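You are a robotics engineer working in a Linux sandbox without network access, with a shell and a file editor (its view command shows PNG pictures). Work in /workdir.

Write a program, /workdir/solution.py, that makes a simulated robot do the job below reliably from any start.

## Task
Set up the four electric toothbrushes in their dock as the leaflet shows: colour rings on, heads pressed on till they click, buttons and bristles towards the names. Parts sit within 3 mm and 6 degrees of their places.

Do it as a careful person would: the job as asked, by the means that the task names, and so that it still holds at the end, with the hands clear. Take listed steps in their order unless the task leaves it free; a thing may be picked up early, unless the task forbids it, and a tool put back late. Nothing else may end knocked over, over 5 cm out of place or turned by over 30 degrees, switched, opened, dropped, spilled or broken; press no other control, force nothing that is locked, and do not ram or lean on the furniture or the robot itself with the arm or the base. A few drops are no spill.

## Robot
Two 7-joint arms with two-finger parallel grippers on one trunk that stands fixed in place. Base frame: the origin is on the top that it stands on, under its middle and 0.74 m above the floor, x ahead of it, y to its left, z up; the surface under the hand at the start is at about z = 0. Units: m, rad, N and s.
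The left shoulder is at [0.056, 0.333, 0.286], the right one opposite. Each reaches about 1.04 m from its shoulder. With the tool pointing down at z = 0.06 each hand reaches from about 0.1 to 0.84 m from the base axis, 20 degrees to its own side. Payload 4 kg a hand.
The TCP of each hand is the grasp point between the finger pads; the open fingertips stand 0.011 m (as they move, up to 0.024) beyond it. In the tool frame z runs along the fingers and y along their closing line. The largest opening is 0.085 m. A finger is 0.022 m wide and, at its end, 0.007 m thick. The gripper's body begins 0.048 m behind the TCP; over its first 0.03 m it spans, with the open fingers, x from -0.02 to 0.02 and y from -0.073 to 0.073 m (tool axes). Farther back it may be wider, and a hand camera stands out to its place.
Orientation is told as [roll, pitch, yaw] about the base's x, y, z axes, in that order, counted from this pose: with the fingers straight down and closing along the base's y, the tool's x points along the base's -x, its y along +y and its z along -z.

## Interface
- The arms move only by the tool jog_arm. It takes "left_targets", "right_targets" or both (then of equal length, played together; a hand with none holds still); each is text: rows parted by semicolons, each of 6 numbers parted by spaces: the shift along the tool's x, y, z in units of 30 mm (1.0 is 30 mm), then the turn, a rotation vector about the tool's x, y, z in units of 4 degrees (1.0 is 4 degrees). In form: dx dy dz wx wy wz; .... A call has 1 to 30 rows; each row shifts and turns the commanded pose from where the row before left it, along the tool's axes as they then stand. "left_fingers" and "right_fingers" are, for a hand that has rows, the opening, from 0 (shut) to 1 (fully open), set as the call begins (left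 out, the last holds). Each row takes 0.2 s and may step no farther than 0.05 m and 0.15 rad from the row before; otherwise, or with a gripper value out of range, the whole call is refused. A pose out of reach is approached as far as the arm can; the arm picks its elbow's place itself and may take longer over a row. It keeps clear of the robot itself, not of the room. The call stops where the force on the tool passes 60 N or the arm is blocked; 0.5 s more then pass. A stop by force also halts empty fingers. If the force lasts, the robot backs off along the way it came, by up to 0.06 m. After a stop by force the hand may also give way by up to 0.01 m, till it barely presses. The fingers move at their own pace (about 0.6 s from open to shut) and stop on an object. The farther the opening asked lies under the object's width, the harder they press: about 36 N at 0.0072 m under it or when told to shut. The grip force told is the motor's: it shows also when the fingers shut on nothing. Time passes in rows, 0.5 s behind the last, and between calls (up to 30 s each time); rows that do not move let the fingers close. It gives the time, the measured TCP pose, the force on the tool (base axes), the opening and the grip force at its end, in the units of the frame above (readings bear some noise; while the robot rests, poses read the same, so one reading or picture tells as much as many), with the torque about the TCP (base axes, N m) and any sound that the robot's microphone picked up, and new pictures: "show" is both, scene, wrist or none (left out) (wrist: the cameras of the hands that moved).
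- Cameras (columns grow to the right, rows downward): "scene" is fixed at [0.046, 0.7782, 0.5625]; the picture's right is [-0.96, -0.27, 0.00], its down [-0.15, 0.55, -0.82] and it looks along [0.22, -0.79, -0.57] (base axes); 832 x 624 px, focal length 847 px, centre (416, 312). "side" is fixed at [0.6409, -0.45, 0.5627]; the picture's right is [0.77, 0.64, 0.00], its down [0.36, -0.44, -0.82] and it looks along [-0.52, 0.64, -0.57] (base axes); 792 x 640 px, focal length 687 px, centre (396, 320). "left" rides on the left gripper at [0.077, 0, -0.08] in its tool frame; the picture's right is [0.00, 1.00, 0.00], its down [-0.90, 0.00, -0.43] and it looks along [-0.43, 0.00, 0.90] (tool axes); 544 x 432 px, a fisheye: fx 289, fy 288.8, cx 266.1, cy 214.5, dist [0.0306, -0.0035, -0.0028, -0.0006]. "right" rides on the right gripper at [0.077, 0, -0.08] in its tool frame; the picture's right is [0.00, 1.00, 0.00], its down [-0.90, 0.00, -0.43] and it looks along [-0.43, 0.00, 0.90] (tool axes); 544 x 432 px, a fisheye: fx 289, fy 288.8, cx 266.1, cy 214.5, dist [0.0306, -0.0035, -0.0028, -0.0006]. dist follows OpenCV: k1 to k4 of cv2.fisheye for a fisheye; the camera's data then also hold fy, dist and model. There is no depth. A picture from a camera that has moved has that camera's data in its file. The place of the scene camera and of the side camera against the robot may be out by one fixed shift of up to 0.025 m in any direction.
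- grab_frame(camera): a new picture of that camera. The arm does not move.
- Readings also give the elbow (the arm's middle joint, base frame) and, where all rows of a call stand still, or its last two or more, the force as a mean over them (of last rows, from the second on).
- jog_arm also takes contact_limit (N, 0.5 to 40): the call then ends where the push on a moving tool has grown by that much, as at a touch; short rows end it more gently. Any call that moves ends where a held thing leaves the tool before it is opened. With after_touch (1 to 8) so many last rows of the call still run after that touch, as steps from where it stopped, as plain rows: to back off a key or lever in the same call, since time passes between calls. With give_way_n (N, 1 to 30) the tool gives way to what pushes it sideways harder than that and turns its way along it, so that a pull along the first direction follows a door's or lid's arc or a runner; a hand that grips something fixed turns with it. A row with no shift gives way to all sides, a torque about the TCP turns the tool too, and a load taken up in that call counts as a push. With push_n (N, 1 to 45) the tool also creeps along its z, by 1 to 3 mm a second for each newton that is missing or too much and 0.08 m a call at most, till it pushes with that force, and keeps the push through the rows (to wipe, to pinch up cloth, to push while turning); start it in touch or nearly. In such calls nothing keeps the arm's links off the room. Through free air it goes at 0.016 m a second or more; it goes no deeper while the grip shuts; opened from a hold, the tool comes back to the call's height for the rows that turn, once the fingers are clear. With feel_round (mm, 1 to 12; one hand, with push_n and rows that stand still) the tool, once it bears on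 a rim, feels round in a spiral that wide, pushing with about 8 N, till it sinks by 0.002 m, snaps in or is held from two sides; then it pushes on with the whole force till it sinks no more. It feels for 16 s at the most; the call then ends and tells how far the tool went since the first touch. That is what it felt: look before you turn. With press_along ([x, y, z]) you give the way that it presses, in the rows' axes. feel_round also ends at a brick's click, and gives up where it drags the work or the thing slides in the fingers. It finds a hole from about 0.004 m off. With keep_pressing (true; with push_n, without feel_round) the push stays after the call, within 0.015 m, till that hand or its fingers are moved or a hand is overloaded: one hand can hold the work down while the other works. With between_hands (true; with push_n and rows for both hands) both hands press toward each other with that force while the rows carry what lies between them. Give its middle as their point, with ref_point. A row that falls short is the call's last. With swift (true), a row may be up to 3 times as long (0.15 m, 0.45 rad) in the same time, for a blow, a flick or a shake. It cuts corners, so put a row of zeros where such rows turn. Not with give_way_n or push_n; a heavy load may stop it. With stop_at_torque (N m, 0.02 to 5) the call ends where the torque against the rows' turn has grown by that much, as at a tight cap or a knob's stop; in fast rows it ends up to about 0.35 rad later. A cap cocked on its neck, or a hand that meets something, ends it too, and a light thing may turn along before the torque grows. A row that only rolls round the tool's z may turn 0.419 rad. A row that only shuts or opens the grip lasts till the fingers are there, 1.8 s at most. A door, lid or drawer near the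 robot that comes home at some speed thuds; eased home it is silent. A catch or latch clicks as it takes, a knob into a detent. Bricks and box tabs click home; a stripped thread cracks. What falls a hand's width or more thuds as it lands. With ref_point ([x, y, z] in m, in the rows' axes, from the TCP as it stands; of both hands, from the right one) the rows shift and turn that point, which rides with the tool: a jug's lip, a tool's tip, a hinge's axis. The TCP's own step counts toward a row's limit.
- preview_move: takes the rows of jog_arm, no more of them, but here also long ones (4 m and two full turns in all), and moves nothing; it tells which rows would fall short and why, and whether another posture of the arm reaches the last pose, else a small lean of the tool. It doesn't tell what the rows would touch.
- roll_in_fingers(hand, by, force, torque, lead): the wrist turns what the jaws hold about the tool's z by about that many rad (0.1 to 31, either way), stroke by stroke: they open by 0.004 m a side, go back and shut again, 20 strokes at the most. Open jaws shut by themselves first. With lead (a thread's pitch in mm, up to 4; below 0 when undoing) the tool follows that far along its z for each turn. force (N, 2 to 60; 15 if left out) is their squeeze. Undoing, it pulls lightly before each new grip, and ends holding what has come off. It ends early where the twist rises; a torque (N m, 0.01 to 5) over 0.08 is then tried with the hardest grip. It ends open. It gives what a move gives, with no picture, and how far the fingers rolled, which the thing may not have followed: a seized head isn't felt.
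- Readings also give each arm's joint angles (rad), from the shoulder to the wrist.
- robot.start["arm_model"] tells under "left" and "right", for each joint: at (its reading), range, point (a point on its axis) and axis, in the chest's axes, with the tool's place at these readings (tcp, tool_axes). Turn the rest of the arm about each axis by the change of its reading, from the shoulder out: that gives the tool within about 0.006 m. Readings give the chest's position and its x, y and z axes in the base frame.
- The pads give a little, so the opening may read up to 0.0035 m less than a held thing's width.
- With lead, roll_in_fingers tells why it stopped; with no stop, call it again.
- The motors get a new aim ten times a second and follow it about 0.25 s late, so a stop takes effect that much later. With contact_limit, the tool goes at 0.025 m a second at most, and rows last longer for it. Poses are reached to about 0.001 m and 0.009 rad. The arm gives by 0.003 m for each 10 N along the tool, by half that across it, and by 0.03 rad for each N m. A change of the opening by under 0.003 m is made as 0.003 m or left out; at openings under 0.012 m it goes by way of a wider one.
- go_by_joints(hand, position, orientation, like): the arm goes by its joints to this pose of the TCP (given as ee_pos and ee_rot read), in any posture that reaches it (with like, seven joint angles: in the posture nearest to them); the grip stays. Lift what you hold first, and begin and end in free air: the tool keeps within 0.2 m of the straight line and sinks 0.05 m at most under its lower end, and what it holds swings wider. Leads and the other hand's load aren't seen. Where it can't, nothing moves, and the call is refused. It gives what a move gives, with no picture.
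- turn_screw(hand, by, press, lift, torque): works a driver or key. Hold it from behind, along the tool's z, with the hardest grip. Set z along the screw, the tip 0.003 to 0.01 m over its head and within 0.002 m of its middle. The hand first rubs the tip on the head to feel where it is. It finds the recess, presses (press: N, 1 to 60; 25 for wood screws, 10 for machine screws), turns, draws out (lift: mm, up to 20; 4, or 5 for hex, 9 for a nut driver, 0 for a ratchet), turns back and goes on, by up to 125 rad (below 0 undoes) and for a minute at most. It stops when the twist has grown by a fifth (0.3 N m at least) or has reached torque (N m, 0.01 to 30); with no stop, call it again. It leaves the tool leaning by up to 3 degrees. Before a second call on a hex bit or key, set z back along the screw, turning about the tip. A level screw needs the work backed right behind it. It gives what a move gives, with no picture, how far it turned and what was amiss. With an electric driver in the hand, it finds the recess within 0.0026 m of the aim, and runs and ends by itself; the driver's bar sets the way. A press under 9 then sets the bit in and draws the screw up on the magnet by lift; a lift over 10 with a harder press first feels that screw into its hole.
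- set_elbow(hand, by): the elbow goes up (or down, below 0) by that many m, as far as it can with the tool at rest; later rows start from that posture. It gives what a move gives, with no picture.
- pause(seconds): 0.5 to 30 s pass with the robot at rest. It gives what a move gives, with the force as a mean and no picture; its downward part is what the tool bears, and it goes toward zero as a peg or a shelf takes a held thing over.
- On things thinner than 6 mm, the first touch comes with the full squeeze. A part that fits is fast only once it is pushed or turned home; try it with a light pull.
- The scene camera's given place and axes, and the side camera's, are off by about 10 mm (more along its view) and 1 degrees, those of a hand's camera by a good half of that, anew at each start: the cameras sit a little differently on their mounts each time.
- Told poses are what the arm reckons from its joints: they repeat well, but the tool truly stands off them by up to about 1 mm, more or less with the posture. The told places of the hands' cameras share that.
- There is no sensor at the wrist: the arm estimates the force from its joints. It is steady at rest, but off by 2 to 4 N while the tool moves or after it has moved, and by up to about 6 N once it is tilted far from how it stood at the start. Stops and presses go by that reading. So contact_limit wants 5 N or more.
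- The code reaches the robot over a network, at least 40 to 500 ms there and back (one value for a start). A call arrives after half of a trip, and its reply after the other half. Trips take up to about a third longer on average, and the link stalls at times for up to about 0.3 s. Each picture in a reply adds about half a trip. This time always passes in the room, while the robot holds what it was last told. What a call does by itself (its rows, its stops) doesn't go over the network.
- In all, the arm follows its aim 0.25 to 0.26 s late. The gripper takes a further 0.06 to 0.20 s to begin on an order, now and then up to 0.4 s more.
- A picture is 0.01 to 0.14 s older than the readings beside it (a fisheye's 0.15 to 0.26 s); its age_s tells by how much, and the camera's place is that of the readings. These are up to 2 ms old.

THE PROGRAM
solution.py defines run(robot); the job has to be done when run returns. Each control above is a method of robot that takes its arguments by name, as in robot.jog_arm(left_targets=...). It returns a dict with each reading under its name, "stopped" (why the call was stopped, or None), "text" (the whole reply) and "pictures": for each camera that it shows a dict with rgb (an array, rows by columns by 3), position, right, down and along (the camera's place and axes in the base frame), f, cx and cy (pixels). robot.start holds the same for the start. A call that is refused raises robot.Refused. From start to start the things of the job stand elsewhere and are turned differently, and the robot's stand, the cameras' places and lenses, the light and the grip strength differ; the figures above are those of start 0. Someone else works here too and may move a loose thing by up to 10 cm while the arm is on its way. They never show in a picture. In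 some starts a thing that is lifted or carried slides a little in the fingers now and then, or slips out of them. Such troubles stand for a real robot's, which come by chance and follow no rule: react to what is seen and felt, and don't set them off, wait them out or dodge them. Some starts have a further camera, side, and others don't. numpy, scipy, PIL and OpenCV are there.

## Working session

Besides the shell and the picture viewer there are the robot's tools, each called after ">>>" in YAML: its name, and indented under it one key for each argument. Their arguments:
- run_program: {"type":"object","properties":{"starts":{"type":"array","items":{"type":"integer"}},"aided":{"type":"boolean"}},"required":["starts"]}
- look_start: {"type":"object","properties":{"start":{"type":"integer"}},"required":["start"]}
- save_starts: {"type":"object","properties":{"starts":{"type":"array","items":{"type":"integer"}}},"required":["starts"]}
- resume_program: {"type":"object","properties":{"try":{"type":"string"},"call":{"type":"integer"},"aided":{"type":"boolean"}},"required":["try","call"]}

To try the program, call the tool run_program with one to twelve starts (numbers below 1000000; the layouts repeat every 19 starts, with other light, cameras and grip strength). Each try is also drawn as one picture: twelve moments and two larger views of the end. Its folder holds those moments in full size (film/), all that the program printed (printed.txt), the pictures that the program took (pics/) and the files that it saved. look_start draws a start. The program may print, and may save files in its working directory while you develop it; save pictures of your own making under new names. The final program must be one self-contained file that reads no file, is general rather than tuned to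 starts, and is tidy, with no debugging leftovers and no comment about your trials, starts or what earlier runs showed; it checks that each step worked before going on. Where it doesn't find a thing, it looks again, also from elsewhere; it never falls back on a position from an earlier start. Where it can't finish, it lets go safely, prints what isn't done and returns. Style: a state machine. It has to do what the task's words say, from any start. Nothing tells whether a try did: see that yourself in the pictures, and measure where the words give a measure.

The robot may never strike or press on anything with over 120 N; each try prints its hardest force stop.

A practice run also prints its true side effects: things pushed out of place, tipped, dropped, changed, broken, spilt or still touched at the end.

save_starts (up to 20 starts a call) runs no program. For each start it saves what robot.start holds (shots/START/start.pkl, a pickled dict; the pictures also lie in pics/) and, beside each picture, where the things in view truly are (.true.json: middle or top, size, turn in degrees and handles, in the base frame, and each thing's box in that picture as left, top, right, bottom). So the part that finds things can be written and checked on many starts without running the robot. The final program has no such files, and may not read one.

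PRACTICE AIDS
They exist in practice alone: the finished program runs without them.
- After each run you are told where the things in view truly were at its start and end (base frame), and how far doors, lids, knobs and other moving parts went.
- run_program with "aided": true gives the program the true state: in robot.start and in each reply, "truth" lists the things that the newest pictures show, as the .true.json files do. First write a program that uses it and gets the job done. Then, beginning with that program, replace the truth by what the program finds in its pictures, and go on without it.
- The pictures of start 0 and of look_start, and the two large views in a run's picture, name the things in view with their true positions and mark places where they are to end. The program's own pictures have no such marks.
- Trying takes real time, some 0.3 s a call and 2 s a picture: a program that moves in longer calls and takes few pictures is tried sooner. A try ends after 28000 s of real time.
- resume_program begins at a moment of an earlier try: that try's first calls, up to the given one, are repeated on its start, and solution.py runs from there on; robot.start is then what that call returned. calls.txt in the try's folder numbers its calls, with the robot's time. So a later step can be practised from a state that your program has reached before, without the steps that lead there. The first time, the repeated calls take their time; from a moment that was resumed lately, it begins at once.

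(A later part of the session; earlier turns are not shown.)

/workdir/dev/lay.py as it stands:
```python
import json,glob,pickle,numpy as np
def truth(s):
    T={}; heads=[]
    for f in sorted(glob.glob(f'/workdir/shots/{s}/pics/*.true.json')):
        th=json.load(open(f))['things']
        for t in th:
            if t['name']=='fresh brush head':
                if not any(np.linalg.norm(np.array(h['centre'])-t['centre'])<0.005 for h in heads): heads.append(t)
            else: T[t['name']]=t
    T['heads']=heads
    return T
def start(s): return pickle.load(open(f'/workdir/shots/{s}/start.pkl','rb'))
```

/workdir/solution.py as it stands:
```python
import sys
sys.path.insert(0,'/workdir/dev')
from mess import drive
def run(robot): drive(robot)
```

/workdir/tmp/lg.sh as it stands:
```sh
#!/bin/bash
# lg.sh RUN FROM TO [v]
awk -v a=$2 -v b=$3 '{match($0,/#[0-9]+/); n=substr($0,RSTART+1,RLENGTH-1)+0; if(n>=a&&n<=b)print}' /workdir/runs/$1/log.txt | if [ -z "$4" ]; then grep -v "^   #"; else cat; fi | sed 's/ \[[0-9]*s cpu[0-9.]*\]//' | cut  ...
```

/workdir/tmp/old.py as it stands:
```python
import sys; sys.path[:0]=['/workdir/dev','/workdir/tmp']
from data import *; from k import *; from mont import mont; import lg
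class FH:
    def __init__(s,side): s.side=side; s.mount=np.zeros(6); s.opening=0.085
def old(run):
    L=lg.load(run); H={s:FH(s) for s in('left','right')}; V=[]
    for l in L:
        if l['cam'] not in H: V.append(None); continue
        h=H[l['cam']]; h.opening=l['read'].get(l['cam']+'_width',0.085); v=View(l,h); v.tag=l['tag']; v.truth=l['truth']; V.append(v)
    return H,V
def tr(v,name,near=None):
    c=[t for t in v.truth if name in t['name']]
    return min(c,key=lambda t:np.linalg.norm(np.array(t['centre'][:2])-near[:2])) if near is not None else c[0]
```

```bash
cd /workdir; cat src/i_job.py
```

```text
# ---------------------------------------------------------------- the job

State = Enum("State", "SURVEY CHOOSE SEARCH INSPECT GRASP CARRY INSERT PRESS RELEASE TAMP VERIFY RECOVER FINISH END")

MOST_TROUBLES, MOST_TRIES, MOST_LOOKS = 60, 20, 10
TOUCH, HARDEST_PUSH = 7, 48
AIMS = 0.002 * np.array([[0, 0, 0], [1, 0, 0], [-1, 0, 0], [0, 1, 0], [0, -1, 0], [2, 0, 0], [-2, 0, 0], [0, 0, 0]])


def cheapest(plans):
    return min(plans, key=lambda plan: plan.cost)


class Job:
    """The state machine. Each state is the method of that name, which returns the next state.

    SURVEY -> CHOOSE -> GRASP -> CARRY -> INSERT (-> PRESS) -> RELEASE -> CHOOSE ... -> VERIFY -> FINISH.
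    CHOOSE also sends for SEARCH (a part is missing), INSPECT (a handle's front is not known) and TAMP (a head has
    not clicked). Trouble in any state leads to RECOVER.
    """

    def __init__(self, robot):
        self.hands = [Hand(robot, side) for side in ("left", "right")]
        self.scene = Scene(self.hands)
        self.hand = self.hands[0]
        self.part = self.plan = None
        self.grip = self.first_grip = None
        self.twist = self.first_width = 0.0
        self.views = []
        self.surveys = self.troubles = 0

    def run(self):
        state = State.SURVEY
        while state is not State.END:
            try:
                state = self.step(state)
            except Trouble as trouble:
                print(f"Trouble in {state.name}: {trouble}")
                self.troubles += 1
                self.scene.setbacks += 1
                state = State.RECOVER if self.troubles < MOST_TROUBLES else State.FINISH

    def step(self, state):
        return getattr(self, state.name.lower())()

    # ---- moves and looks that the states share

    def go(self, hand, posture):
        """Takes a hand to a posture, with the other arm out of the way."""
        for other in self.hands:
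            if other is not hand and not other.resting:
                self.move(other, other.rest)
        self.move(hand, posture)

    def move(self, hand, posture):
        self.hand = hand
        spheres = hand_spheres(hand.opening)
        if self.scene.held:
            spheres = np.concatenate([spheres, self.part.spheres(self.grip)])
        hand.travel(posture, self.scene.obstacles(hand, resting=False), spheres)

    def see(self, pose=None):
        """A new picture from the working hand, after it has gone to the pose."""
        if pose is None:
            self.hand.look()
        else:
            self.hand.glide(pose, look=True)
        view = self.scene.take(self.hand)
        if self.scene.held:
            self.check_held(view)
        return view

    def see_from_best(self, target, merit, *but):
        """A picture of the target from a place of merit that has not been tried since the last progress, if any."""
        tried = np.array([view.place for view in self.views] + [-UP])

        def fresh_merit(eyes):
            return merit(eyes) - 0.7 * np.exp(-length(eyes[:, None] - tried).min(1) / 0.06)

        vantage = cheapest(Vantage(self.scene, hand, target, fresh_merit, self.scene.cover(*but)) for hand in self.hands)
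        if math.isinf(vantage.cost):
            return None
        self.go(vantage.hand, vantage.posture)
        self.hand.open_wide()
        self.views.append(self.see())
        return self.views[-1]

    def all_there(self, view):
        """Tells whether the picture shows the parts where they were; if not, older pictures no longer count."""
        if self.scene.observe(view):
            return True
        self.views = [view]
        return False

    def holding(self):
        return self.hand.opening > 0.004

    def check_held(self, view):
        """Makes sure that the part is still in the fingers, and measures how far it has slid or swung in them."""
        part = self.part
        if not self.holding():
            raise Trouble(f"the {part.name} has left the fingers")
        position, axes = compose(view.tool, self.first_grip)
        pads = view.tool[0] + (FINGERTIP - part.bite) * view.tool[1][:, 2]
        ahead = unit(np.cross(view.tool[1][:, 1], axes[:, 2]))
        frame = np.stack([ahead, np.cross(axes[:, 2], ahead), axes[:, 2]], -1)
        sags, play = part.looseness(self.first_width - self.hand.opening)
        spread = (0.001 if self.plan.lying else 0.0003, 0.001, 0.002, *(np.array(play) / 2 + 1e-4))
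        sags = np.outer(sags, axes[:, 2])
        if self.plan.lying:
            sags = np.vstack([sags, 0.004 * axes @ self.plan.origin[1][2]])
        swings = [times * angle * axis for angle, axis in zip(play[:2], frame.T) if angle > 0.02
                  for times in (1, -1, 2, -2)]
        best = 0
        for sag in sags:
            for swing in [0 * UP] + swings:
                pose = pads + turn(swing) @ (position - sag - pads), turn(swing) @ axes
                fit = Fit(part.outline, pose, [view], spread, 3, None, frame, pads)
                score = fit.strength * (fit.support > 0.3) / (1 + 20 * length(sag - sags[0]) + 2 * length(swing))
                if score > best:
                    best, self.grip = score, compose(undo(view.tool), fit.pose)
        part.pose = compose(view.tool, self.grip)

    # ---- states: finding things

    def survey(self):
        """Looks round with both hands from high up, and finds all things in those pictures."""
        if self.surveys == 4:
            return State.FINISH
        shift = (0, 0.15, -0.1, 0.08)[self.surveys]
        self.surveys += 1
        views = []
        for hand in self.hands:
            if hand.pose[0][2] < 0.305:
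                hand.glide(raised(hand.pose, 0.31 - hand.pose[0][2]))
            hand.open_wide()
        for hand in sorted(self.hands, key=lambda hand: hand.inward * hand.pose[0][1]):
            side = math.copysign(2.0, hand.joints[6] * hand.chain.signs[6])
            for swing, lean, spins in ((0.3, -0.3, (side, 0, -side)), (1.0, -0.15, (-side, 0, side))):
                for spin in spins:
                    swing_, lean_ = (swing + abs(shift)) * hand.inward, lean + shift
                    posture = hand.chain.signs * (swing_, lean_, 0, 1.62, 0, 1.32 - lean_, spin)
                    if np.abs(posture - hand.joints)[:6].max() < 0.3:
                        views.append(self.see(hand.chain.forward(posture)[:2]))
                    else:
                        self.go(hand, posture)
                        views.append(self.see())
        if self.scene.dock:
            self.scene.follow_slabs(views)
        elif not self.scene.chart(views):
            print("The dock, the holder or the leaflet was not found; looking again.")
            return State.SURVEY
        spots = self.scene.spots(views)
        for part in self.scene.parts:
            if part.lost:
                self.scene.locate(part, views, spots)
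        for handle in self.scene.parts[:4]:
            for view in views:
                if not handle.lost:
                    self.scene.measure(handle, view, 0.003, stays=True)
        return State.CHOOSE

    def search(self):
        """Looks for a missing part, nearest first to where it was last seen, till an aimed look bears out a find."""
        scene, part = self.scene, self.part
        part.tries += 1
        last, leeway = (WORKPLACE, 0.5) if part.pose is None else (part.pose[0] * (1, 1, 0), 0.25)
        promise = scene.table * np.exp(-length(CELLS - last) / leeway)
        suspect = None if part.pose is None else part.middle
        aims = []
        for _ in range(MOST_LOOKS):
            aims.append(CELLS.reshape(-1, 3)[promise.argmax()] + 0.04 * UP if suspect is None else suspect)
            promise *= 1 - 0.8 * np.exp(-length(CELLS - aims[-1] * (1, 1, 0)) / 0.1)
            part.lost, suspect = True, None
            view = self.see_from_best(aims[-1], lambda eyes: 0)
            if view is None:
                continue
            promise *= 1 - 0.8 * view.past(scene.cover()).sees(CELLS) * ramp(0.55 - length(CELLS - view.place), 0.2)
            self.all_there(view)
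            scene.follow_slabs(self.views)
            sureness = scene.locate(part, self.views, scene.spots(self.views))
            if not part.lost and length(aims - part.middle).min() > 0.03:
                suspect = part.middle
            elif sureness > 0.35:
                break
        if not part.lost:
            return State.CHOOSE
        part.doubted.clear()
        self.views.clear()
        return State.SURVEY

    def inspect(self):
        """Looks at a handle from where its front is likeliest to be, and measures all handles in that picture."""
        scene, handle = self.scene, self.part
        odds = (YAWS == 0) if handle.yaw_doubt < 1 else np.exp(handle.votes / 10)
        fronts = apply(handle.pose[1] @ about_z(YAWS), FRONT)
        target = handle.pose[0] + 0.07 * UP

        def merit(eyes):
            facing = np.maximum(unit(eyes - target) @ fronts.T - 0.1, 0) @ odds / length(eyes - target)
            return facing / facing.max()

        handle.looks += 1
        view = self.see_from_best(target, merit, handle)
        if view is None:
            return State.CHOOSE
        self.all_there(view)
        if scene.seated(handle):
            scene.measure_dock(view)
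        for each in scene.parts[:4]:
            if not each.lost:
                scene.measure(each, view, stays=True)
        return State.CHOOSE

    # ---- states: doing the work

    def choose(self):
        """Decides on the next step: all handles first, then all rings, then all heads."""
        scene = self.scene
        stages = [[part for part in scene.parts[i:i + 4] if not scene.done(part)] for i in (0, 4, 8)]
        todo = next((stage for stage in stages if stage), None)
        if todo is None:
            return State.VERIFY
        for self.part in scene.parts:
            if self.part.lost:
                return State.SEARCH if self.part.tries < MOST_TRIES else State.FINISH
        todo = [part for part in todo if not scene.seated(part)] or todo
        todo = [part for part in todo if part.tries < MOST_TRIES]
        for self.part in todo:
            if isinstance(self.part, Head) and self.part.pressed and scene.seated(self.part):
                return State.TAMP
            if self.part.worth_a_look:
                return State.INSPECT
        plans = []
        for part, aside in [(part, False) for part in todo] + [(part, True) for part in scene.strays() + todo]:
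            if plans and cheapest(plans).cost < (math.inf if aside else 6.5):
                break
            plans += [Transfer(scene, hand, part, aside) for hand in self.hands]
        if not plans:
            return State.FINISH
        if math.isinf(cheapest(plans).cost):
            todo[0].doubt()
            return State.CHOOSE
        self.plan = cheapest(plans)
        self.part = self.plan.part
        return State.GRASP

    def grasp(self):
        """Comes down on the part, looking on the way, takes it and lifts it."""
        scene, plan, part, hand = self.scene, self.plan, self.part, self.plan.hand
        part.tries += 1
        self.go(hand, plan.top)
        hand.fingers(plan.opening)

        def sighted(view, doubt):
            if not self.all_there(view):
                raise Trouble("something is not where it was")
            measured = scene.measure(part, view, doubt)
            if length(part.pose[0] - plan.origin[0]) > 0.015:
                raise Trouble(f"the {part.name} is not where it was")
            return measured

        from_afar = sighted(self.see(), 0.01)
        pose = plan.pick()
        if not hand.can_reach(pose):
            raise Trouble(f"the {part.name} is out of reach")
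        lead = max(max(a[2], b[2]) + radius for a, b, radius in part.capsules(part.pose)) + 0.042 - pose[0][2]
        from_near = sighted(self.see(raised(pose, lead)), 0.004)
        if not (from_afar if from_near is None else from_near):
            part.doubt()
            raise Trouble(f"the {part.name} is not plain to see")
        pose = plan.pick()
        hand.glide(raised(pose, lead))
        touched = hand.glide(pose, step=0.005, touch=TOUCH + 2)
        if touched and hand.pose[0][2] - pose[0][2] > 0.004 * plan.lying:
            raise Trouble(f"the hand met something on its way down to the {part.name}")
        sighted(self.see(), 0.002)
        pose = plan.pick()
        hand.glide(raised(pose, touched * (hand.pose[0][2] + 0.003 - pose[0][2])), step=0.005)
        hand.fingers(0)
        if not -0.004 < hand.opening - part.width < 0.006:
            part.doubt()
            raise Trouble(f"the fingers missed the {part.name}")
        self.grip = self.first_grip = compose(undo(hand.pose), part.pose)
        self.first_width = hand.opening
        scene.held = part
        part.gripped()
        way_out = part.pose[1][:, 2] if part.upright else UP
        hand.glide((hand.aim[0] + 0.025 * way_out, hand.aim[1]), step=0.008)
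        self.see(raised(hand.aim, plan.rise - 0.025))
        return State.CARRY

    def carry(self):
        """Takes the held part to above its goal."""
        scene, plan, part, hand = self.scene, self.plan, self.part, self.hand
        handle = scene.parts[part.slot]
        tools = compose(plan.end(YAWS), undo(self.grip))
        space = scene.obstacles(hand) if plan.aside else scene.obstacles(hand, handle)
        station = Station(hand, tools, np.isfinite(plan.twists), plan.goal[0][2], space, hand_spheres(plan.opening))
        cost = station.cost + plan.twists + 2 * scene.blind(raised(tools, 0.03), plan.goal[0], handle)
        cost += 0.1 * np.abs(station.top - hand.joints).sum(1) + scene.whim(cost.shape)
        if math.isinf(cost.min()):
            raise Trouble(f"the {part.name} cannot be put down as it is held")
        self.twist = YAWS[cost.argmin()]
        self.go(hand, station.top[cost.argmin()])
        return State.INSERT

    def seat_pose(self, view):
        """The tool's pose with the held part at its goal, as the picture tells it."""
        scene, plan, part = self.scene, self.plan, self.part
        self.all_there(view)
        if not plan.aside:
            handle = scene.parts[part.slot]
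            there = scene.measure_dock(view) is not False and (part is handle or scene.seated(handle))
            if not there or length(scene.goal(part)[0] - plan.goal[0]) > 0.015:
                raise Trouble(f"the place for the {part.name} is not where it was")
            if part is not handle:
                scene.measure_seated(handle, view)
            plan.goal = scene.goal(part)
        return compose(plan.end(self.twist), undo(self.grip))

    def insert(self):
        """Lowers the held part till it touches; if that is too high up, it is lifted and aimed anew.

        A head that lay on the table is only slipped over its shaft, to be taken again squarely.
        """
        plan, part, hand = self.plan, self.part, self.hand
        pose = self.seat_pose(self.see())
        if not hand.can_reach(pose):
            raise Trouble(f"the place for the {part.name} is out of reach")
        head = isinstance(part, Head) and not plan.aside
        above, snug = part.entry + 0.012, 0.015 if plan.aside else part.snug
        across = pose[1][:, 1]
        for offset in AIMS @ [np.cross(across, UP), across, UP]:
            pose = self.seat_pose(self.see(raised(pose, above)))
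            shifted = pose[0] + offset, pose[1]
            hand.glide(raised(shifted, above - 0.004), step=0.005)
            if head and plan.lying:
                arrived = not hand.glide(raised(shifted, 0.013), step=0.0025, touch=TOUCH)
            else:
                slid = length(self.grip[0] - self.first_grip[0])
                arrived = hand.glide(raised(shifted, -0.012 - slid), step=0.0025, touch=TOUCH)
            gap = hand.pose[0][2] - pose[0][2]
            if arrived and gap < snug and self.holding():
                return State.PRESS if head and not plan.lying else State.RELEASE
            hand.glide(raised(hand.aim, above - gap), step=0.01)
        raise Trouble(f"the {part.name} does not go in")

    def press(self):
        """Pushes the head down its shaft until it clicks, or slides in the fingers."""
        hand, head = self.hand, self.part
        foot = compose(hand.pose, self.grip)[0][2]
        head.pressed = True
        head.home = hand.push_home(hand.pose[0][2] - foot + self.plan.goal[0][2] - 0.003, HARDEST_PUSH)
        return State.RELEASE

    def release(self):
        """Lets go, draws back, and checks that the part stands where it was put."""
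        scene, plan, part, hand = self.scene, self.plan, self.part, self.hand
        position, axes = plan.end(self.twist)
        held = compose(hand.pose, self.grip)
        if not plan.lying:
            axes = about_z(yaw_of(held[1]))
        if isinstance(part, Head) and not part.home:
            position = position + np.clip(held[0][2] - position[2], 0.005, 0.015) * UP
        hand.fingers(plan.opening)
        scene.held = None
        if plan.lying:
            part.settle((position, axes))
        else:
            part.released((position, axes))
        part.lost = plan.aside or plan.lying and isinstance(part, Head)
        scene.setbacks *= plan.aside
        self.views.clear()
        hand.glide(raised(hand.aim, 0.02), step=0.01)
        self.all_there(self.see(raised(hand.aim, LEAST_RISE - 0.02)))
        return State.CHOOSE

    def tamp(self):
        """Presses a head home that has not clicked, with the shut fingers on its top."""
        scene, head = self.scene, self.part
        head.tries += 1
        plan = cheapest(Tamping(scene, hand, head) for hand in self.hands)
        if math.isinf(plan.cost):
            raise Trouble(f"the {head.name} is out of reach")
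        hand = plan.hand
        self.go(hand, plan.top)
        view = self.see()
        if not self.all_there(view):
            raise Trouble("something is not where it was")
        scene.measure_dock(view)
        pose = compose(scene.goal(head), plan.grip)
        hand.fingers(0)
        hand.glide(raised(pose, 0.03))
        if not hand.glide(raised(pose, -0.005), step=0.0025, touch=TOUCH):
            head.lost = True
            raise Trouble(f"the {head.name} was not felt")
        head.home = hand.push_home(pose[0][2] - 0.005, HARDEST_PUSH) or hand.pose[0][2] - pose[0][2] < 0.002
        hand.glide(raised(pose, 0.06))
        return State.CHOOSE

    def verify(self):
        """Looks at the finished dock from its front."""
        scene = self.scene
        target, front = scene.dock[0] + 0.14 * UP, scene.dock[1] @ FRONT
        view = self.see_from_best(target, lambda eyes: unit((eyes - target) * (1, 1, 0)) @ front, *scene.parts)
        if view is None:
            return State.FINISH
        for handle in scene.parts[:4]:
            handle.lost = scene.measure(handle, view, 0.003, stays=True) is False
        self.all_there(view)
        return State.CHOOSE if any(part.lost for part in scene.parts) else State.FINISH

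    # ---- states: when things go wrong, and the end

    def recover(self):
        """Takes stock of the fingers, rises clear, and sets aside a part that is still held."""
        scene, part, hand = self.scene, self.part, self.hand
        hand.wait()
        self.views.clear()
        if scene.held and not self.holding():
            below = compose(hand.pose, self.grip)[0] * (1, 1, 0), np.eye(3)
            over_seat = length((below[0] - scene.goal(part)[0])[:2]) < 0.02
            part.pose, part.lost, scene.held = scene.goal(part) if over_seat else below, True, None
        if not scene.held and part and hand.opening < part.opening - 0.004:
            hand.fingers(part.opening)
        lowest = compose(hand.pose, self.grip)[0][2] if scene.held else hand.pose[0][2] - FINGERTIP
        if lowest < CRUISE + 0.06:
            hand.glide(raised(hand.pose, np.clip(CRUISE - lowest, 0.06, LEAST_RISE + 0.03)), step=0.015)
        if not scene.held:
            return State.CHOOSE if scene.dock else State.SURVEY
        self.plan.set_aside(scene)
        return State.CARRY

    def finish(self):
        """Sets down what is still held, puts the arms to rest, and tells what is not done."""
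        scene, hand = self.scene, self.hand
        try:
            if scene.held:
                hand.glide(raised(hand.pose, -compose(hand.pose, self.grip)[0][2]), step=0.005, touch=TOUCH)
                hand.fingers(self.plan.opening)
                scene.held, self.part.lost = None, True
                hand.glide(raised(hand.aim, LEAST_RISE))
            self.go(hand, hand.rest)
        except Trouble as trouble:
            print(f"The arms are not at rest: {trouble}")
        undone = [part.name for part in scene.parts if not scene.done(part)]
        print("Not done: " + ", ".join(undone) if undone else "All four toothbrushes are set up.")
        return State.END


def run(robot):
    Job(robot).run()
```

```bash
cd /workdir; ls runs | sed 's/_start.*//' | sort | uniq -c | tr '\n' ' '; echo; for f in runs/01[0-6]*/log.txt; do if ! grep -q SABOTAGE $f; then n=$(grep -c "left the fingers" $f); echo "$f $n $(grep 'left the fingers' $f | cut -c1-40 | tr '\n' ';')"; fi; done; cat tmp/y8.py; cat tmp/y9.py; cat tmp/ep.py
```

```text
      1 002       1 003       1 004       1 005       1 006       3 007      12 008       1 009       1 010       1 011       2 012       3 013       6 014       8 015      10 016       6 017 
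runs/012_start2/log.txt 0 
runs/012_start9/log.txt 0 
runs/013_start1/log.txt 0 
runs/013_start2/log.txt 0 
runs/013_start9/log.txt 0 
runs/014_start41/log.txt 1 #93-105 GRASP Ha1 TROUBLE the white hand;
runs/014_start44/log.txt 0 
runs/015_start44/log.txt 0 
runs/015_start45/log.txt 0 
runs/015_start46/log.txt 0 
runs/015_start48/log.txt 0 
runs/015_start49/log.txt 0 
runs/015_start50/log.txt 0 
runs/015_start51/log.txt 0 
runs/015_start52/log.txt 0 
runs/016_start55/log.txt 0 
runs/016_start61/log.txt 0 
runs/016_start63/log.txt 0 
"""plans for dropped parts, located with all the episode's views (cached)"""
from ep import *
C=pickle.load(open('loc.pkl','rb')) if os.path.exists('loc.pkl') else {}; n=np.zeros(3,int)
for e in episodes():
    t=e['t']; c=np.array(t['centre'])
    if c[2]>0.06 or (t['tilt']%180<30 and c[2]<0.01): continue
    sc,p,W=build(e)
    if e['tag'] not in C: sc.locate(p,W[:3],sc.spots(W[:3])); C[e['tag']]=None if p.lost else p.pose; pickle.dump(C,open('loc.pkl','wb'))
    if C[e['tag']] is None: continue
    p.settle(C[e['tag']])
    if length(p.middle-c)>0.025: continue
    sc.room.fields=[lambda P:0.7-P[:,0]]
    for q in sc.parts[:4]:
        if q is not p and e['run'][:3]=='017' and q.lost: q.settle(sc.goal(q))
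    if e['i']>=4 and e['run'][:3]=='017' and not sc.seated(sc.parts[p.slot]): sc.parts[p.slot].settle(sc.goal(sc.parts[p.slot]))
    a,b=(min(Transfer(sc,h,p,aside).cost for h in sc.hands) for aside in(False,True)); k_=0 if a<99 else 1 if b<99 else 2; n[k_]+=1
    if k_: print(e['tag'],drive.short(p),(c*1000).astype(int),t['tilt'],f'{a:.1f} {b:.1f}',flush=True)
print('direct/aside/none',n)
from ep import *
C=pickle.load(open('loc.pkl','rb')); ims=[]
tags='13.2#63 15.45#352 17.69#211 17.69#288'.split()
for e in episodes():
    if e['tag'] not in tags: continue
    sc,p,W=build(e); p.settle(C[e['tag']]); sc.room.fields=[lambda P:0.7-P[:,0]]
    g,c=p.grips(True); ok=np.isfinite(c); T=compose(p.pose,(g[0][ok],g[1][ok])); sp=hand_spheres(max(p.opening,0.032*(not p.upright)))
    for h in sc.hands:
        S=sc.obstacles(h,p); r0=S.hand_room(*T,sp); r1=np.min([S.hand_room(T[0]+z*UP,T[1],sp) for z in np.linspace(0,0.095,9)],0); j,ix=h.chain.postures(*T)
        ar=h.chain.arm_room(j,S) if len(j) else np.array([-1]); print(e['tag'],h.side,(r0>0).sum(),(r1>0).sum(),len(set(ix)),(ar>0).sum(),len(set(ix[ar>0])&set(np.flatnonzero(r1>0))) if len(j) else 0,p.pose[1][:,2].round(2))
from old import *
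import drive
np.set_printoptions(precision=1,suppress=True,linewidth=200)
def episodes(pat='*'):
    for f in sorted(glob.glob(f'/workdir/tmp/ep_{pat}.pkl')):
        for e in pickle.load(open(f,'rb')): e['tag']=f"{e['run'][1:3]}.{e['run'].split('start')[1]}#{e['a']}"; yield e
def build(e):
    W=[]
    for d in e['views']:
        h=FH(d['side']); h.opening=d['w']; h.mount=d['mount']; h.table_tint=d['tint']; h.chain=CH[d['side']]; h.rest=np.array([0.3,-0.4,0,0.4,0,1.6,0])*h.chain.signs*([-1 if d['side']=='left' else 1]+[1]*6); h.resting=True; h.joints=h.rest
        v=View(d['pic'],h); v.n=d['n']; v.truth=d['truth']; v.st=e['st']; v.arms=Space()
        for l in d['robot']: v.arms.add_capsule(*l)
        v.screen(Space(v.arms,e['screens'])); W.append(v)
    r=FakeRobot(); r.start=withrgb(entries(e['run'])[0][3]) if e['run'] not in ST else ST[e['run']]; ST[e['run']]=r.start
    HH={s:Hand(r,s) for s in('left','right')}
    for h in HH.values(): h.joints=h.rest; h.resting=True
    sc=scene_at(HH,W[0]); sc.table,sc.screens,sc.room=e['table'],e['screens'],Space(); sc.held=None
    return sc,sc.parts[e['i']],W
ST={}
import lay
_s=lay.start(0); CH={s:Chain(_s,s) for s in('left','right')}
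def crop(v,c,half,size=200):
    q=v.project(np.array(c)); d=length(v.place-c); w=max(int(half*289/d),8); x,y=np.clip(q,0,v.size-1).astype(int); im=cv2.copyMakeBorder(v.rgb[:,:,::-1],w,w,w,w,0)[y:y+2*w,x:x+2*w]
    im=cv2.resize(im,(size,size),interpolation=cv2.INTER_CUBIC); return im,(lambda P:((v.project(P)-[x-w,y-w]+0.5)*size/(2*w)-0.5))
```

```bash
cd /workdir; for f in runs/01[0-7]*/log.txt; do awk -v f=$f '/SABOTAGE/{s=1} /left the fingers/{ if(!s) print f, $0; s=0}' $f; done | cut -c1-150; echo; grep -il "slip" runs/*/*.txt | head -30; ls runs/016_start55; cat tmp/sum.sh; cat dev/harness.py
```

```text
runs/014_start41/log.txt #93-105 GRASP Ha1 TROUBLE the white handle has left the fingers

calls.txt
film
film.png
log.txt
pics
printed.txt
snap.pkl
solution.py
tap.pkl
#!/bin/bash
# sum.sh RUN FROM TO : compact log
/workdir/tmp/lg.sh $1 ${2:-0} ${3:-9999} | W=400 awk '{ if ($2=="SEARCH" && $4!="TROUBLE") {o=$1" "$2" "$3; for(i=4;i<=NF;i++) if (index($i,$3)==1 || index($i,"LOST")) o=o" "$i; print o} else if ($2=="SURVEY"||$2=="INSPECT"||$2=="VERIFY") printf "%s %s %s; ",$1,$2,$3; else if ($2=="CHOOSE") {if (NF>3) printf "%s %s %s c%s p%s %s; ",$1,$3,$4,$6,$8,($12=="True"?"ASIDE":"")} else if ($4=="TROUBLE") print substr($0,1,90); else if ($2=="RELEASE") print "REL",$4; else if ($2=="INSERT") printf "gap %s; ",$5; else if ($2=="PRESS"||$2=="TAMP") printf "%s %s; ",$2,$5}'
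import pickle, time, copy
class Tap:
    """Logs calls and replies (dev only)."""
    def __init__(s,robot):
        s._r=robot; s.start=robot.start; s.Refused=robot.Refused; s.truth=robot.start.get('truth'); s._f=open('tap.pkl','wb'); s.n=0; s.spent={}
        s._put('start',{},robot.start)
    def _put(s,name,kw,o):
        if isinstance(o,dict):
            o=dict(o); o['pictures']={c:{k:v for k,v in p.items() if k!='rgb'} for c,p in o.get('pictures',{}).items()}
        pickle.dump((s.n,name,kw,o),s._f); s._f.flush()
    def __getattr__(s,name):
        def f(**kw):
            s.n+=1; t=time.time()
            try: o=getattr(s._r,name)(**kw)
            except s._r.Refused as e: s._put(name,kw,str(e)); raise
            k=name+('+pic' if o.get('pictures') else ''); a=s.spent.setdefault(k,[0,0]); a[0]+=1; a[1]=round(a[1]+time.time()-t,1)
            if o.get('pictures') and 'truth' in o: s.truth=o['truth']
            s._put(name,kw,o); return o
        return f
```

```bash
cd /workdir; for f in runs/01[4-6]*/log.txt; do echo "$f: $(grep -E 'SABOTAGE|TROUBLE' $f | sed -E 's/^#([0-9]+)[-0-9]* /\1 /; s/TROUBLE the//; s/has left the fingers/DROP/' | cut -c1-38 | head -7 | tr '\n' ';')"; done | cut -c11-300; ls runs/008* -d | tr '\n' ' '; cat runs/016_start55/printed.txt
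```

```text
tart40/log.txt: 43 SABOTAGE Ha0 before INSERT;41 INSERT Ha0  black handle DROP;89 INSERT Ha2  pink handle does not go;294 SABOTAGE Ri3 before CARRY;295 INSERT Ri3  blue ring DROP;
tart41/log.txt: 33 GRASP Ha0 TROUBLE stopped in row 5 ;63 INSPECT Ha0 TROUBLE a move was refu;93 GRASP Ha1  white handle DROP;
tart42/log.txt: 114 SABOTAGE Ha3 before INSERT;112 INSERT Ha3  green handle DROP;166 SABOTAGE Ri0 before CARRY;167 INSERT Ri0  red ring DROP;277 SABOTAGE He0 before INSERT;275 INSERT He0  head of the black brus;
tart43/log.txt: 53 SABOTAGE Ha0 before CARRY;55 INSERT Ha0  black handle DROP;58 SEARCH Ha0 TROUBLE no place to look;65 SEARCH Ha0 TROUBLE no place to look;
tart44/log.txt: 
tart47/log.txt: 95 SABOTAGE Ha2 before CARRY;96 INSERT Ha2  pink handle DROP;150 CARRY Ha3 TROUBLE stopped (right h;278 CARRY Ri1 TROUBLE stopped (left ha;321 SABOTAGE Ri2 before CARRY;322 INSERT Ri2  yellow ring DROP;386 SABOTAGE He0 before CARRY;
tart44/log.txt: 118 CARRY Ha2 TROUBLE a move was refus;164 GRASP Ha2  pink handle is not plai;236 INSERT Ha3  green handle does not ;
tart45/log.txt: 55 CARRY Ha1 TROUBLE a move was refuse;77 GRASP Ha1 TROUBLE something is not ;131 SEARCH He0 TROUBLE no clear way fo;284 GRASP Ha1 TROUBLE something is not;296 GRASP Ha1 TROUBLE something is not;309 GRASP Ha1 TROUBLE something is not;324 GRASP Ha1 TROUBLE something is not;
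tart46/log.txt: 
tart48/log.txt: 
tart49/log.txt: 194 GRASP Ri3 TROUBLE something is not;
tart50/log.txt: 
tart51/log.txt: 89 CARRY Ha2 TROUBLE a move was refuse;156 SEARCH He2 TROUBLE no clear way fo;188 SEARCH He0 TROUBLE no clear way fo;215 SEARCH He3 TROUBLE no clear way fo;283 SEARCH He0 TROUBLE no clear way fo;296 SEARCH He0 TROUBLE no clear way fo;297 SEARCH He0 TROUBLE no clear way fo;
tart52/log.txt: 49 CARRY Ha0 TROUBLE a move was refuse;150 CARRY Ha3 TROUBLE a move was refus;
tart45/log.txt: 53 SABOTAGE Ha1 before CARRY;57 INSERT Ha1  white handle DROP;193 GRASP Ha0 TROUBLE stopped in row 5;220 GRASP Ha0 TROUBLE stopped in row 6;413 SABOTAGE Ri0 before CARRY;414 INSERT Ri0  red ring DROP;525 SABOTAGE He0 before CARRY;
tart51/log.txt: 113 SABOTAGE Ha3 before CARRY;114 INSERT Ha3  green handle DROP;259 SABOTAGE Ri1 before CARRY;260 INSERT Ri1  purple ring DROP;382 INSERT He1  place for the head of ;512 SABOTAGE He2 before CARRY;513 INSERT He2  head of the pink brush;
tart53/log.txt: 109 SABOTAGE Ha3 before CARRY;110 INSERT Ha3  green handle DROP;219 SABOTAGE Ri1 before INSERT;217 INSERT Ri1  purple ring DROP;313 SABOTAGE He1 before CARRY;314 INSERT He1  head of the white brus;
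tart54/log.txt: 115 SABOTAGE Ha2 before CARRY;116 INSERT Ha2  pink handle DROP;154 GRASP Ha1 TROUBLE stopped in row 4;278 CARRY Ri1 TROUBLE stopped (left ha;343 SABOTAGE Ri3 before CARRY;344 INSERT Ri3  blue ring DROP;485 SABOTAGE He3 before CARRY;
tart55/log.txt: 191 GRASP Ri3 TROUBLE something is not;240 INSERT He0  place for the head of ;
tart56/log.txt: 64 SABOTAGE Ha1 before INSERT;62 INSERT Ha1  white handle DROP;85 INSERT Ha2  pink handle does not go;186 GRASP Ha1  white handle is not pla;201 GRASP Ha1  fingers missed the whit;246 GRASP Ha1  white handle is not pla;285 GRASP Ha1  white handle is not pla;
tart60/log.txt: 35 GRASP Ha0 TROUBLE stopped in row 5 ;93 SABOTAGE Ha1 before CARRY;94 INSERT Ha1  white handle DROP;180 GRASP Ha0 TROUBLE something is not;193 GRASP Ha0  hand met something on i;202 GRASP Ha0  hand met something on i;211 GRASP Ha0  hand met something on i;
tart61/log.txt: 
tart62/log.txt: 77 SABOTAGE Ha1 before CARRY;78 INSERT Ha1  white handle DROP;228 INSERT Ha2  pink handle does not g;385 CARRY Ri0 TROUBLE stopped (right h;559 SABOTAGE Ri2 before CARRY;562 INSERT Ri2  yellow ring DROP;
tart63/log.txt: 
runs/008_start20 runs/008_start22 runs/008_start23 runs/008_start24 runs/008_start25 runs/008_start26 runs/008_start27 runs/008_start28 runs/008_start29 runs/008_start30 runs/008_start31 runs/008_start33 #199 Trouble in GRASP: something is not where it was
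#241 Trouble in INSERT: the place for the head of the black brush is not where it was
All four toothbrushes are set up.
1023s cpu 99 calls 408
```

```bash
cd /workdir; cp solution.py dev/stub_mess.py; sed 's/from mess/from drive/' solution.py > dev/stub.py; cat src/*.py > solution.py; cp solution.py dev/k.py; python -c "import solution" && echo ok; cat tmp/v1.sh; cat tmp/v1.py | head -50
```

```text
ok
#!/bin/bash
cd /workdir/tmp; export OPENBLAS_NUM_THREADS=1
(python v1.py 0 $* > /tmp/va.txt &  python v1.py 1 $* > /tmp/vb.txt; wait); cat /tmp/va.txt /tmp/vb.txt | sort > /tmp/v1.txt
python - <<'P'
import re,numpy as np
L=open('/tmp/v1.txt').read().splitlines(); R=[]
for l in L:
    m=re.findall(r'(\d\.\d\d)/(\d\.\d\d)',l)
    if m: R.append([float(x) for p in m for x in p]+[int(re.search(r'tab(\d+)',l).group(1)),int(l.split()[-1][:-1])])
    if not m or 'LOST' in l or '(' in l or min(R[-1][0:6:2])<0.25: print(l)
R=np.array(R); np.set_printoptions(precision=2,suppress=True,linewidth=200); print(np.percentile(R,[0,10,50,100],axis=0))
P
"""survey evaluation over all saved surveys: v1.py 0|1"""
from old import *
import time,k,drive,glob
RUNS=SURVEYS+['013_start1']+[os.path.basename(d) for d in sorted(glob.glob('/workdir/runs/01[4-9]_*')+glob.glob('/workdir/runs/0[2-9]?_*'))]
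if len(sys.argv)>2: RUNS=[r for r in RUNS if any(a in r for a in sys.argv[2:])]
for run in RUNS[int(sys.argv[1])::2]:
    H,V=views(run,upto=10**9 if run in SURVEYS else 30); T=shot_truth(layout(run)); t=time.time()
    if run not in SURVEYS: V=V[:12]
    sc=Scene(list(H.values()))
    for v in V:
        v.arms=Space()
        for l in v.robot: v.arms.add_capsule(*l)
        v.screen(Space(v.arms,sc.screens))
    ok=sc.chart(V)
    if not ok: print(run,'NO CHART'); continue
    spots=sc.spots(V)
    truth=[x for n,x in T.items() if n!='heads']+T['heads']; o=f'{run} n{len(spots)} tab{sc.table.sum()//100} '
    oc=sc._candidates; rec=[]; best=[]; sec=[]
    def c(*a):
        r=oc(*a); rec.extend(x[0]*(0.5 if len(a[2])>4 and a[2][0,2]>0 else 1) for x in r); return r
    sc._candidates=c
    for p in sc.parts:
        rec.clear(); sc.locate(p,V,spots); rec.sort(reverse=True); rec+=[0,0]; best.append(rec[0]); sec.append(rec[1])
        if p.lost: o+=drive.short(p)+'LOST '; continue
        if isinstance(p,Handle):
            for v in V: sc.measure(p,v,0.003,True)
        tt,mid=drive.tpose(p,truth); d=length(mid-tt['centre']); a=abs(np.degrees(wrap(yaw_of(p.pose[1])-np.radians(tt['yaw']))))
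        if d>0.004 or (not isinstance(p,Ring) and p.yaw_doubt<1 and a>10): o+=drive.short(p)+drive.perr(p,truth)+' '
    o+='| '+' '.join(f'{min(best[i:i+4]):.2f}/{max(sec[i:i+4]) if i<8 else 0:.2f}' for i in (0,4,8))+f' known {sum(p.yaw_doubt<1 for p in sc.parts[:4] if not p.lost)}'
    print(o,f'{time.time()-t:.0f}s',flush=True)
```

>>> run_program:
  starts: [70,71]

```text
start 70: the program ran to its end; ended at 1122 s after 440 calls; force stops 0; side effects: none; picture: runs/018_start70/film.png
truly, at the start (base frame, m): toothbrush dock middle [0.221, 0.035, 0.017], turned 91.0 degrees; black toothbrush handle middle [0.064, 0.175, 0.085], turned -100.0 degrees; red brush ring middle [0.291, -0.185, 0.004], turned -151.0 degrees; white toothbrush handle middle [0.203, 0.226, 0.085], turned -111.0 degrees; purple brush ring middle [0.135, 0.02, 0.004], turned 147.0 degrees; pink toothbrush handle middle [0.08, 0.227, 0.085], turned -46.0 degrees; yellow brush ring middle [0.202, -0.183, 0.004], turned -136.0 degrees; green toothbrush handle middle [0.193, 0.287, 0.085], turned -125.0 degrees; blue brush ring middle [0.328, 0.031, 0.004], turned -119.0 degrees; fresh brush head middle [0.089, -0.076, 0.05], turned -99.0 degrees; fresh brush head middle [0.083, -0.115, 0.05], turned -99.0 degrees; fresh brush head middle [0.077, -0.155, 0.05], turned -99.0 degrees; fresh brush head middle [0.071, -0.194, 0.05], turned -99.0 degrees; leaflet middle [0.502, 0.087, 0.133], turned -98.0 degrees; ninth socket switch middle [0.709, -0.355, 0.287], turned to -7.0 degrees (shut -7.0, open 7.0); tenth socket switch middle [0.709, -0.385, 0.287], turned to 7.0 degrees (shut -7.0, open 7.0)
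truly, at the end (base frame, m): toothbrush dock middle [0.221, 0.035, 0.017], turned 91.0 degrees; black toothbrush handle middle [0.214, -0.055, 0.105], turned 91.0 degrees; red brush ring middle [0.214, -0.056, 0.164], turned -117.0 degrees; white toothbrush handle middle [0.213, 0.005, 0.105], turned 90.0 degrees; purple brush ring middle [0.213, 0.006, 0.164], turned 135.0 degrees; pink toothbrush handle middle [0.212, 0.065, 0.105], turned 92.0 degrees; yellow brush ring middle [0.212, 0.064, 0.164], turned -120.0 degrees; green toothbrush handle middle [0.212, 0.125, 0.105], turned 93.0 degrees; blue brush ring middle [0.212, 0.125, 0.164], turned -101.0 degrees; fresh brush head middle [0.216, -0.055, 0.207], turned 91.0 degrees; fresh brush head middle [0.214, 0.065, 0.206], turned 93.0 degrees; fresh brush head middle [0.215, 0.005, 0.208], turned 93.0 degrees; fresh brush head middle [0.214, 0.126, 0.207], turned 92.0 degrees
truly, parts that move: ninth socket switch turns from -7 (shut) to 7 (open) degrees: -7 at the start, -7 to -7 on the way, -7 at the end; tenth socket switch turns from -7 (shut) to 7 (open) degrees: 7 at the start, 7 to 7 on the way, 7 at the end
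Trouble in GRASP: something is not where it was
All four toothbrushes are set up.

start 71: the program ran to its end; ended at 4389 s after 555 calls; force stops 0; side effects: none; picture: runs/018_start71/film.png
truly, at the start (base frame, m): toothbrush dock middle [0.385, -0.272, 0.017], turned -57.0 degrees; black toothbrush handle middle [0.096, -0.209, 0.085], turned 2.0 degrees; red brush ring middle [0.247, -0.288, 0.004], turned -66.0 degrees; white toothbrush handle middle [0.259, -0.116, 0.085], turned -35.0 degrees; purple brush ring middle [0.357, -0.61, 0.004], turned 80.0 degrees; pink toothbrush handle middle [0.167, -0.324, 0.085], turned -3.0 degrees; yellow brush ring middle [0.644, -0.382, 0.004], turned 154.0 degrees; green toothbrush handle middle [0.165, -0.182, 0.085], turned -67.0 degrees; blue brush ring middle [0.297, -0.375, 0.004], turned 79.0 degrees; fresh brush head middle [0.485, -0.448, 0.05], turned -57.0 degrees; fresh brush head middle [0.507, -0.481, 0.05], turned -57.0 degrees; fresh brush head middle [0.529, -0.515, 0.05], turned -57.0 degrees; fresh brush head middle [0.551, -0.548, 0.05], turned -57.0 degrees; leaflet middle [0.633, -0.101, 0.133], turned -58.0 degrees; brush head holder middle [0.52, -0.497, 0.014], turned -57.0 degrees
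truly, at the end (base frame, m): toothbrush dock middle [0.385, -0.272, 0.017], turned -57.0 degrees; black toothbrush handle middle [0.139, -0.3, 0.012], turned -173.0 degrees; red brush ring middle [0.247, -0.288, 0.004], turned -66.0 degrees; white toothbrush handle middle [0.377, -0.242, 0.105], turned -58.0 degrees; purple brush ring middle [0.357, -0.61, 0.004], turned 80.0 degrees; pink toothbrush handle middle [0.408, -0.292, 0.105], turned -58.0 degrees; yellow brush ring middle [0.644, -0.382, 0.004], turned 154.0 degrees; green toothbrush handle middle [0.44, -0.343, 0.105], turned -58.0 degrees; blue brush ring middle [0.297, -0.375, 0.004], turned 79.0 degrees; fresh brush head middle [0.485, -0.448, 0.05], turned -57.0 degrees; fresh brush head middle [0.507, -0.481, 0.05], turned -57.0 degrees; fresh brush head middle [0.529, -0.515, 0.05], turned -57.0 degrees; fresh brush head middle [0.551, -0.548, 0.05], turned -57.0 degrees
Trouble in GRASP: stopped in row 8 (left hand): the held thing left the tool; the commanded pose is now the measured one
Not done: black handle, white handle, pink handle, green handle, red ring, purple ring, yellow ring, blue ring, head of the black brush, head of the white brush, head of the pink brush, head of the green brush
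```

```bash
cd /workdir; ls runs/018_start71 runs/018_start71/pics | head -30; ls runs/018_start71/pics | wc -l; cut -c1-110 runs/018_start71/calls.txt | sed -n '95,150p'
```

```text
runs/018_start71:
calls.txt
film
film.png
pics
printed.txt
solution.py

runs/018_start71/pics:
000_left.json
000_left.png
000_right.json
000_right.png
000_scene.json
000_scene.png
000_side.json
000_side.png
008_right.json
008_right.png
009_right.json
009_right.png
013_right.json
013_right.png
015_right.json
015_right.png
016_right.json
016_right.png
018_right.json
018_right.png
024_left.json
434
95 426.0 s jog_arm
96 427.0 s jog_arm
97 427.9 s jog_arm
98 429.1 s jog_arm
99 430.5 s jog_arm
100 432.9 s jog_arm
101 435.6 s go_by_joints
102 436.5 s jog_arm
103 436.7 s preview_move
104 438.9 s jog_arm
105 439.9 s jog_arm
106 442.8 s jog_arm
107 444.0 s jog_arm
108 445.0 s jog_arm
109 446.8 s jog_arm
110 449.8 s go_by_joints
111 452.9 s go_by_joints
112 455.2 s go_by_joints
113 457.6 s go_by_joints
114 461.5 s go_by_joints
115 462.7 s jog_arm
116 463.7 s jog_arm
117 463.9 s preview_move
118 465.8 s jog_arm
119 466.8 s jog_arm
120 471.1 s jog_arm
121 472.1 s jog_arm
122 473.1 s jog_arm
123 474.8 s jog_arm
124 476.2 s jog_arm
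125 478.5 s jog_arm
126 481.3 s go_by_joints
127 482.3 s jog_arm
128 482.5 s preview_move
129 484.8 s jog_arm
130 485.8 s jog_arm
131 488.6 s jog_arm
132 489.8 s jog_arm
133 490.8 s jog_arm
134 492.6 s jog_arm
135 502.3 s go_by_joints
136 503.1 s jog_arm
137 504.1 s jog_arm
138 504.3 s preview_move
139 506.3 s jog_arm
140 507.2 s jog_arm
141 511.4 s jog_arm
142 512.4 s jog_arm
143 513.3 s jog_arm
144 514.5 s jog_arm
145 515.9 s jog_arm
146 518.3 s jog_arm
147 520.9 s go_by_joints
148 522.2 s go_by_joints
149 523.2 s jog_arm
150 523.4 s preview_move
```

View /workdir/runs/018_start71/film.png

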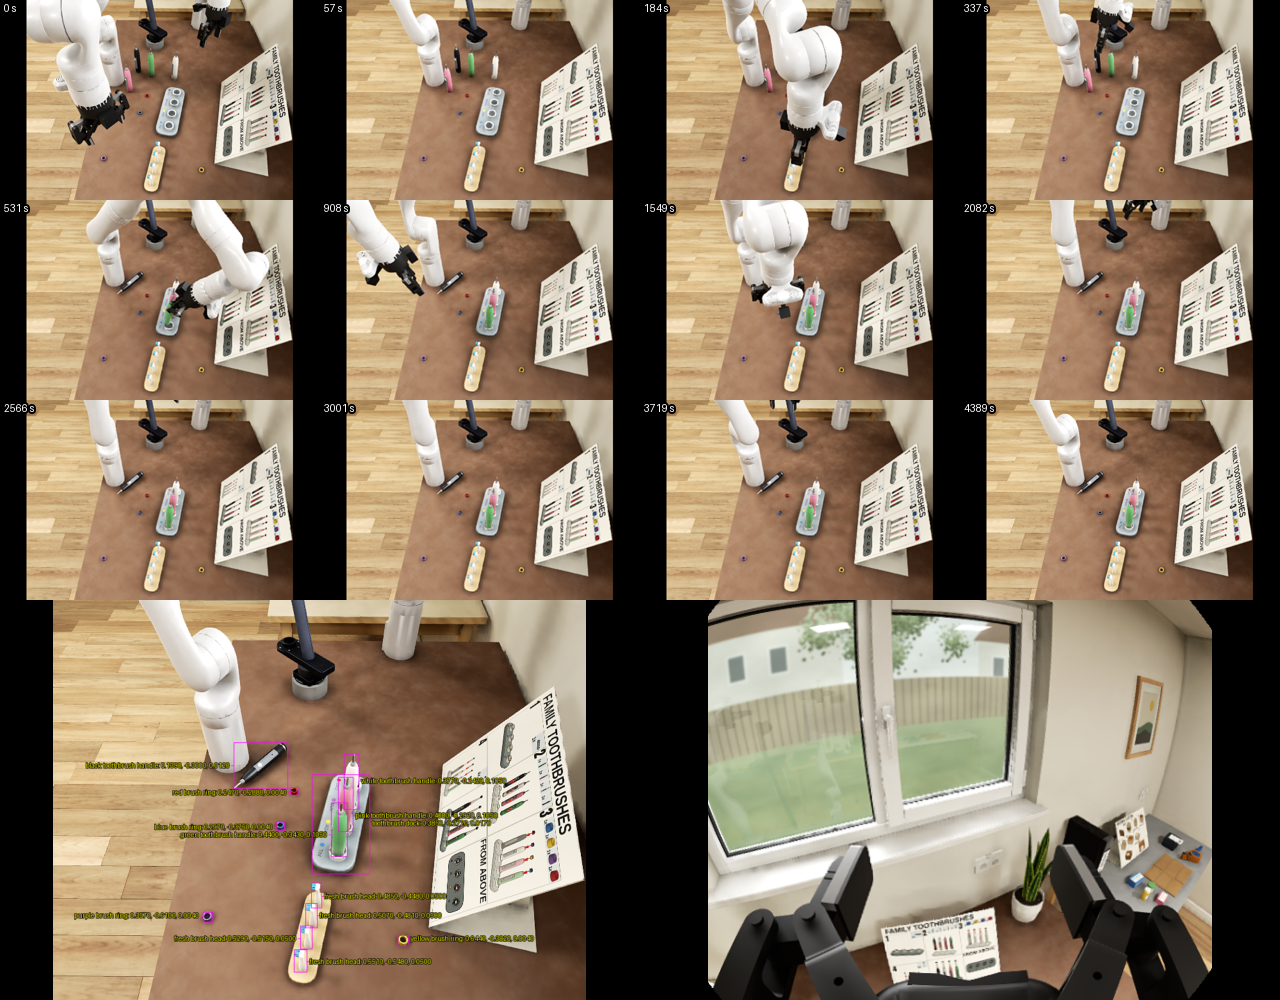

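```bash
cd /workdir; cat dev/lay.py tmp/old.py; ls tmp | tr '\n' ' '; ls shots | tr '\n' ' '
```

```text
import json,glob,pickle,numpy as np
def truth(s):
    T={}; heads=[]
    for f in sorted(glob.glob(f'/workdir/shots/{s}/pics/*.true.json')):
        th=json.load(open(f))['things']
        for t in th:
            if t['name']=='fresh brush head':
                if not any(np.linalg.norm(np.array(h['centre'])-t['centre'])<0.005 for h in heads): heads.append(t)
            else: T[t['name']]=t
    T['heads']=heads
    return T
def start(s): return pickle.load(open(f'/workdir/shots/{s}/start.pkl','rb'))
import sys; sys.path[:0]=['/workdir/dev','/workdir/tmp']
from data import *; from k import *; from mont import mont; import lg
class FH:
    def __init__(s,side): s.side=side; s.mount=np.zeros(6); s.opening=0.085
def old(run):
    L=lg.load(run); H={s:FH(s) for s in('left','right')}; V=[]
    for l in L:
        if l['cam'] not in H: V.append(None); continue
        h=H[l['cam']]; h.opening=l['read'].get(l['cam']+'_width',0.085); v=View(l,h); v.tag=l['tag']; v.truth=l['truth']; V.append(v)
    return H,V
def tr(v,name,near=None):
    c=[t for t in v.truth if name in t['name']]
    return min(c,key=lambda t:np.linalg.norm(np.array(t['centre'][:2])-near[:2])) if near is not None else c[0]
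R.pkl a.png a1.png a2.png a3.png b.png cal.py cases.pkl e1.py e2.py e3.py e4.py ed.py ep.py ep_013_start1.pkl ep_013_start2.pkl ep_014_start40.pkl ep_014_start41.pkl ep_014_start42.pkl ep_014_start43.pkl ep_014_start47.pkl ep_015_start45.pkl ep_016_start45.pkl ep_016_start51.pkl ep_016_start53.pkl ep_016_start54.pkl ep_016_start56.pkl ep_016_start60.pkl ep_016_start62.pkl ep_017_start64.pkl ep_017_start65.pkl ep_017_start66.pkl ep_017_start67.pkl ep_017_start68.pkl ep_017_start69.pkl fitdock.py held_014_start40.pkl held_014_start41.pkl held_014_start42.pkl held_014_start47.pkl held_015_start44.pkl held_015_start45.pkl held_015_start46.pkl held_015_start48.pkl held_015_start49.pkl held_015_start50.pkl held_015_start51.pkl held_015_start52.pkl inhand.pkl ins_015_start46.pkl ins_015_start48.pkl ins_015_start49.pkl ins_015_start50.pkl ins_015_start52.pkl ins_016_start45.pkl ins_016_start51.pkl ins_016_start53.pkl ins_016_start54.pkl ins_016_start55.pkl ins_016_start61.pkl ins_016_start62.pkl ins_016_start63.pkl lg.py lg.sh loc.pkl m0.png m1.png m2.png mem.pid mem.txt mont.py mount_014_start40.pkl mount_014_start41.pkl mount_014_start42.pkl mount_014_start43.pkl mount_014_start47.pkl mount_015_start44.pkl mount_015_start45.pkl mount_015_start46.pkl mount_015_start48.pkl mount_015_start49.pkl mount_015_start50.pkl mount_015_start51.pkl mount_015_start52.pkl mounts.pkl o1.txt o2.txt old.py plotlay.py r0.png r1.png r2.png r3.png rect.py sl.py spokes.npy sum.sh sv.py t1.py t10.py t11.py t12.py t13.py t14.py t15.py t16.py t17.py t2.py t3.py t4.py t5.py t6.py t7.py t8.py t9.py u1.py u10.py u11.py u12.py u13.py u14.py u15.py u16.py u17.py u18.py u19.py u2.py u20.py u21.py u22.py u23.py u24.py u25.py u3.py u4.py u5.py u6.py u7.py u8.py u9.py v1.py v1.sh v1_0.8.txt v1_0.txt v1_1.txt v1_base.txt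 v2.py v3.py v4.py v5.py v6.py v7.py v8.py v9.py w1.py w2.py w2_015_start44.pkl w2_015_start45.pkl w2_015_start46.pkl w2_015_start48.pkl w2_015_start50.pkl w2b.py w3.py w4.py w5.py w6.py w7.py w8.py w9.py x0.npy x1.py x2.py x3.py x4.py x5.py y1.py y2.py y3.py y4.py y5.py y6.py y7.py y8.py y9.py 0 1 10 11 12 13 14 15 16 17 18 2 3 4 5 6 7 8 9 
```

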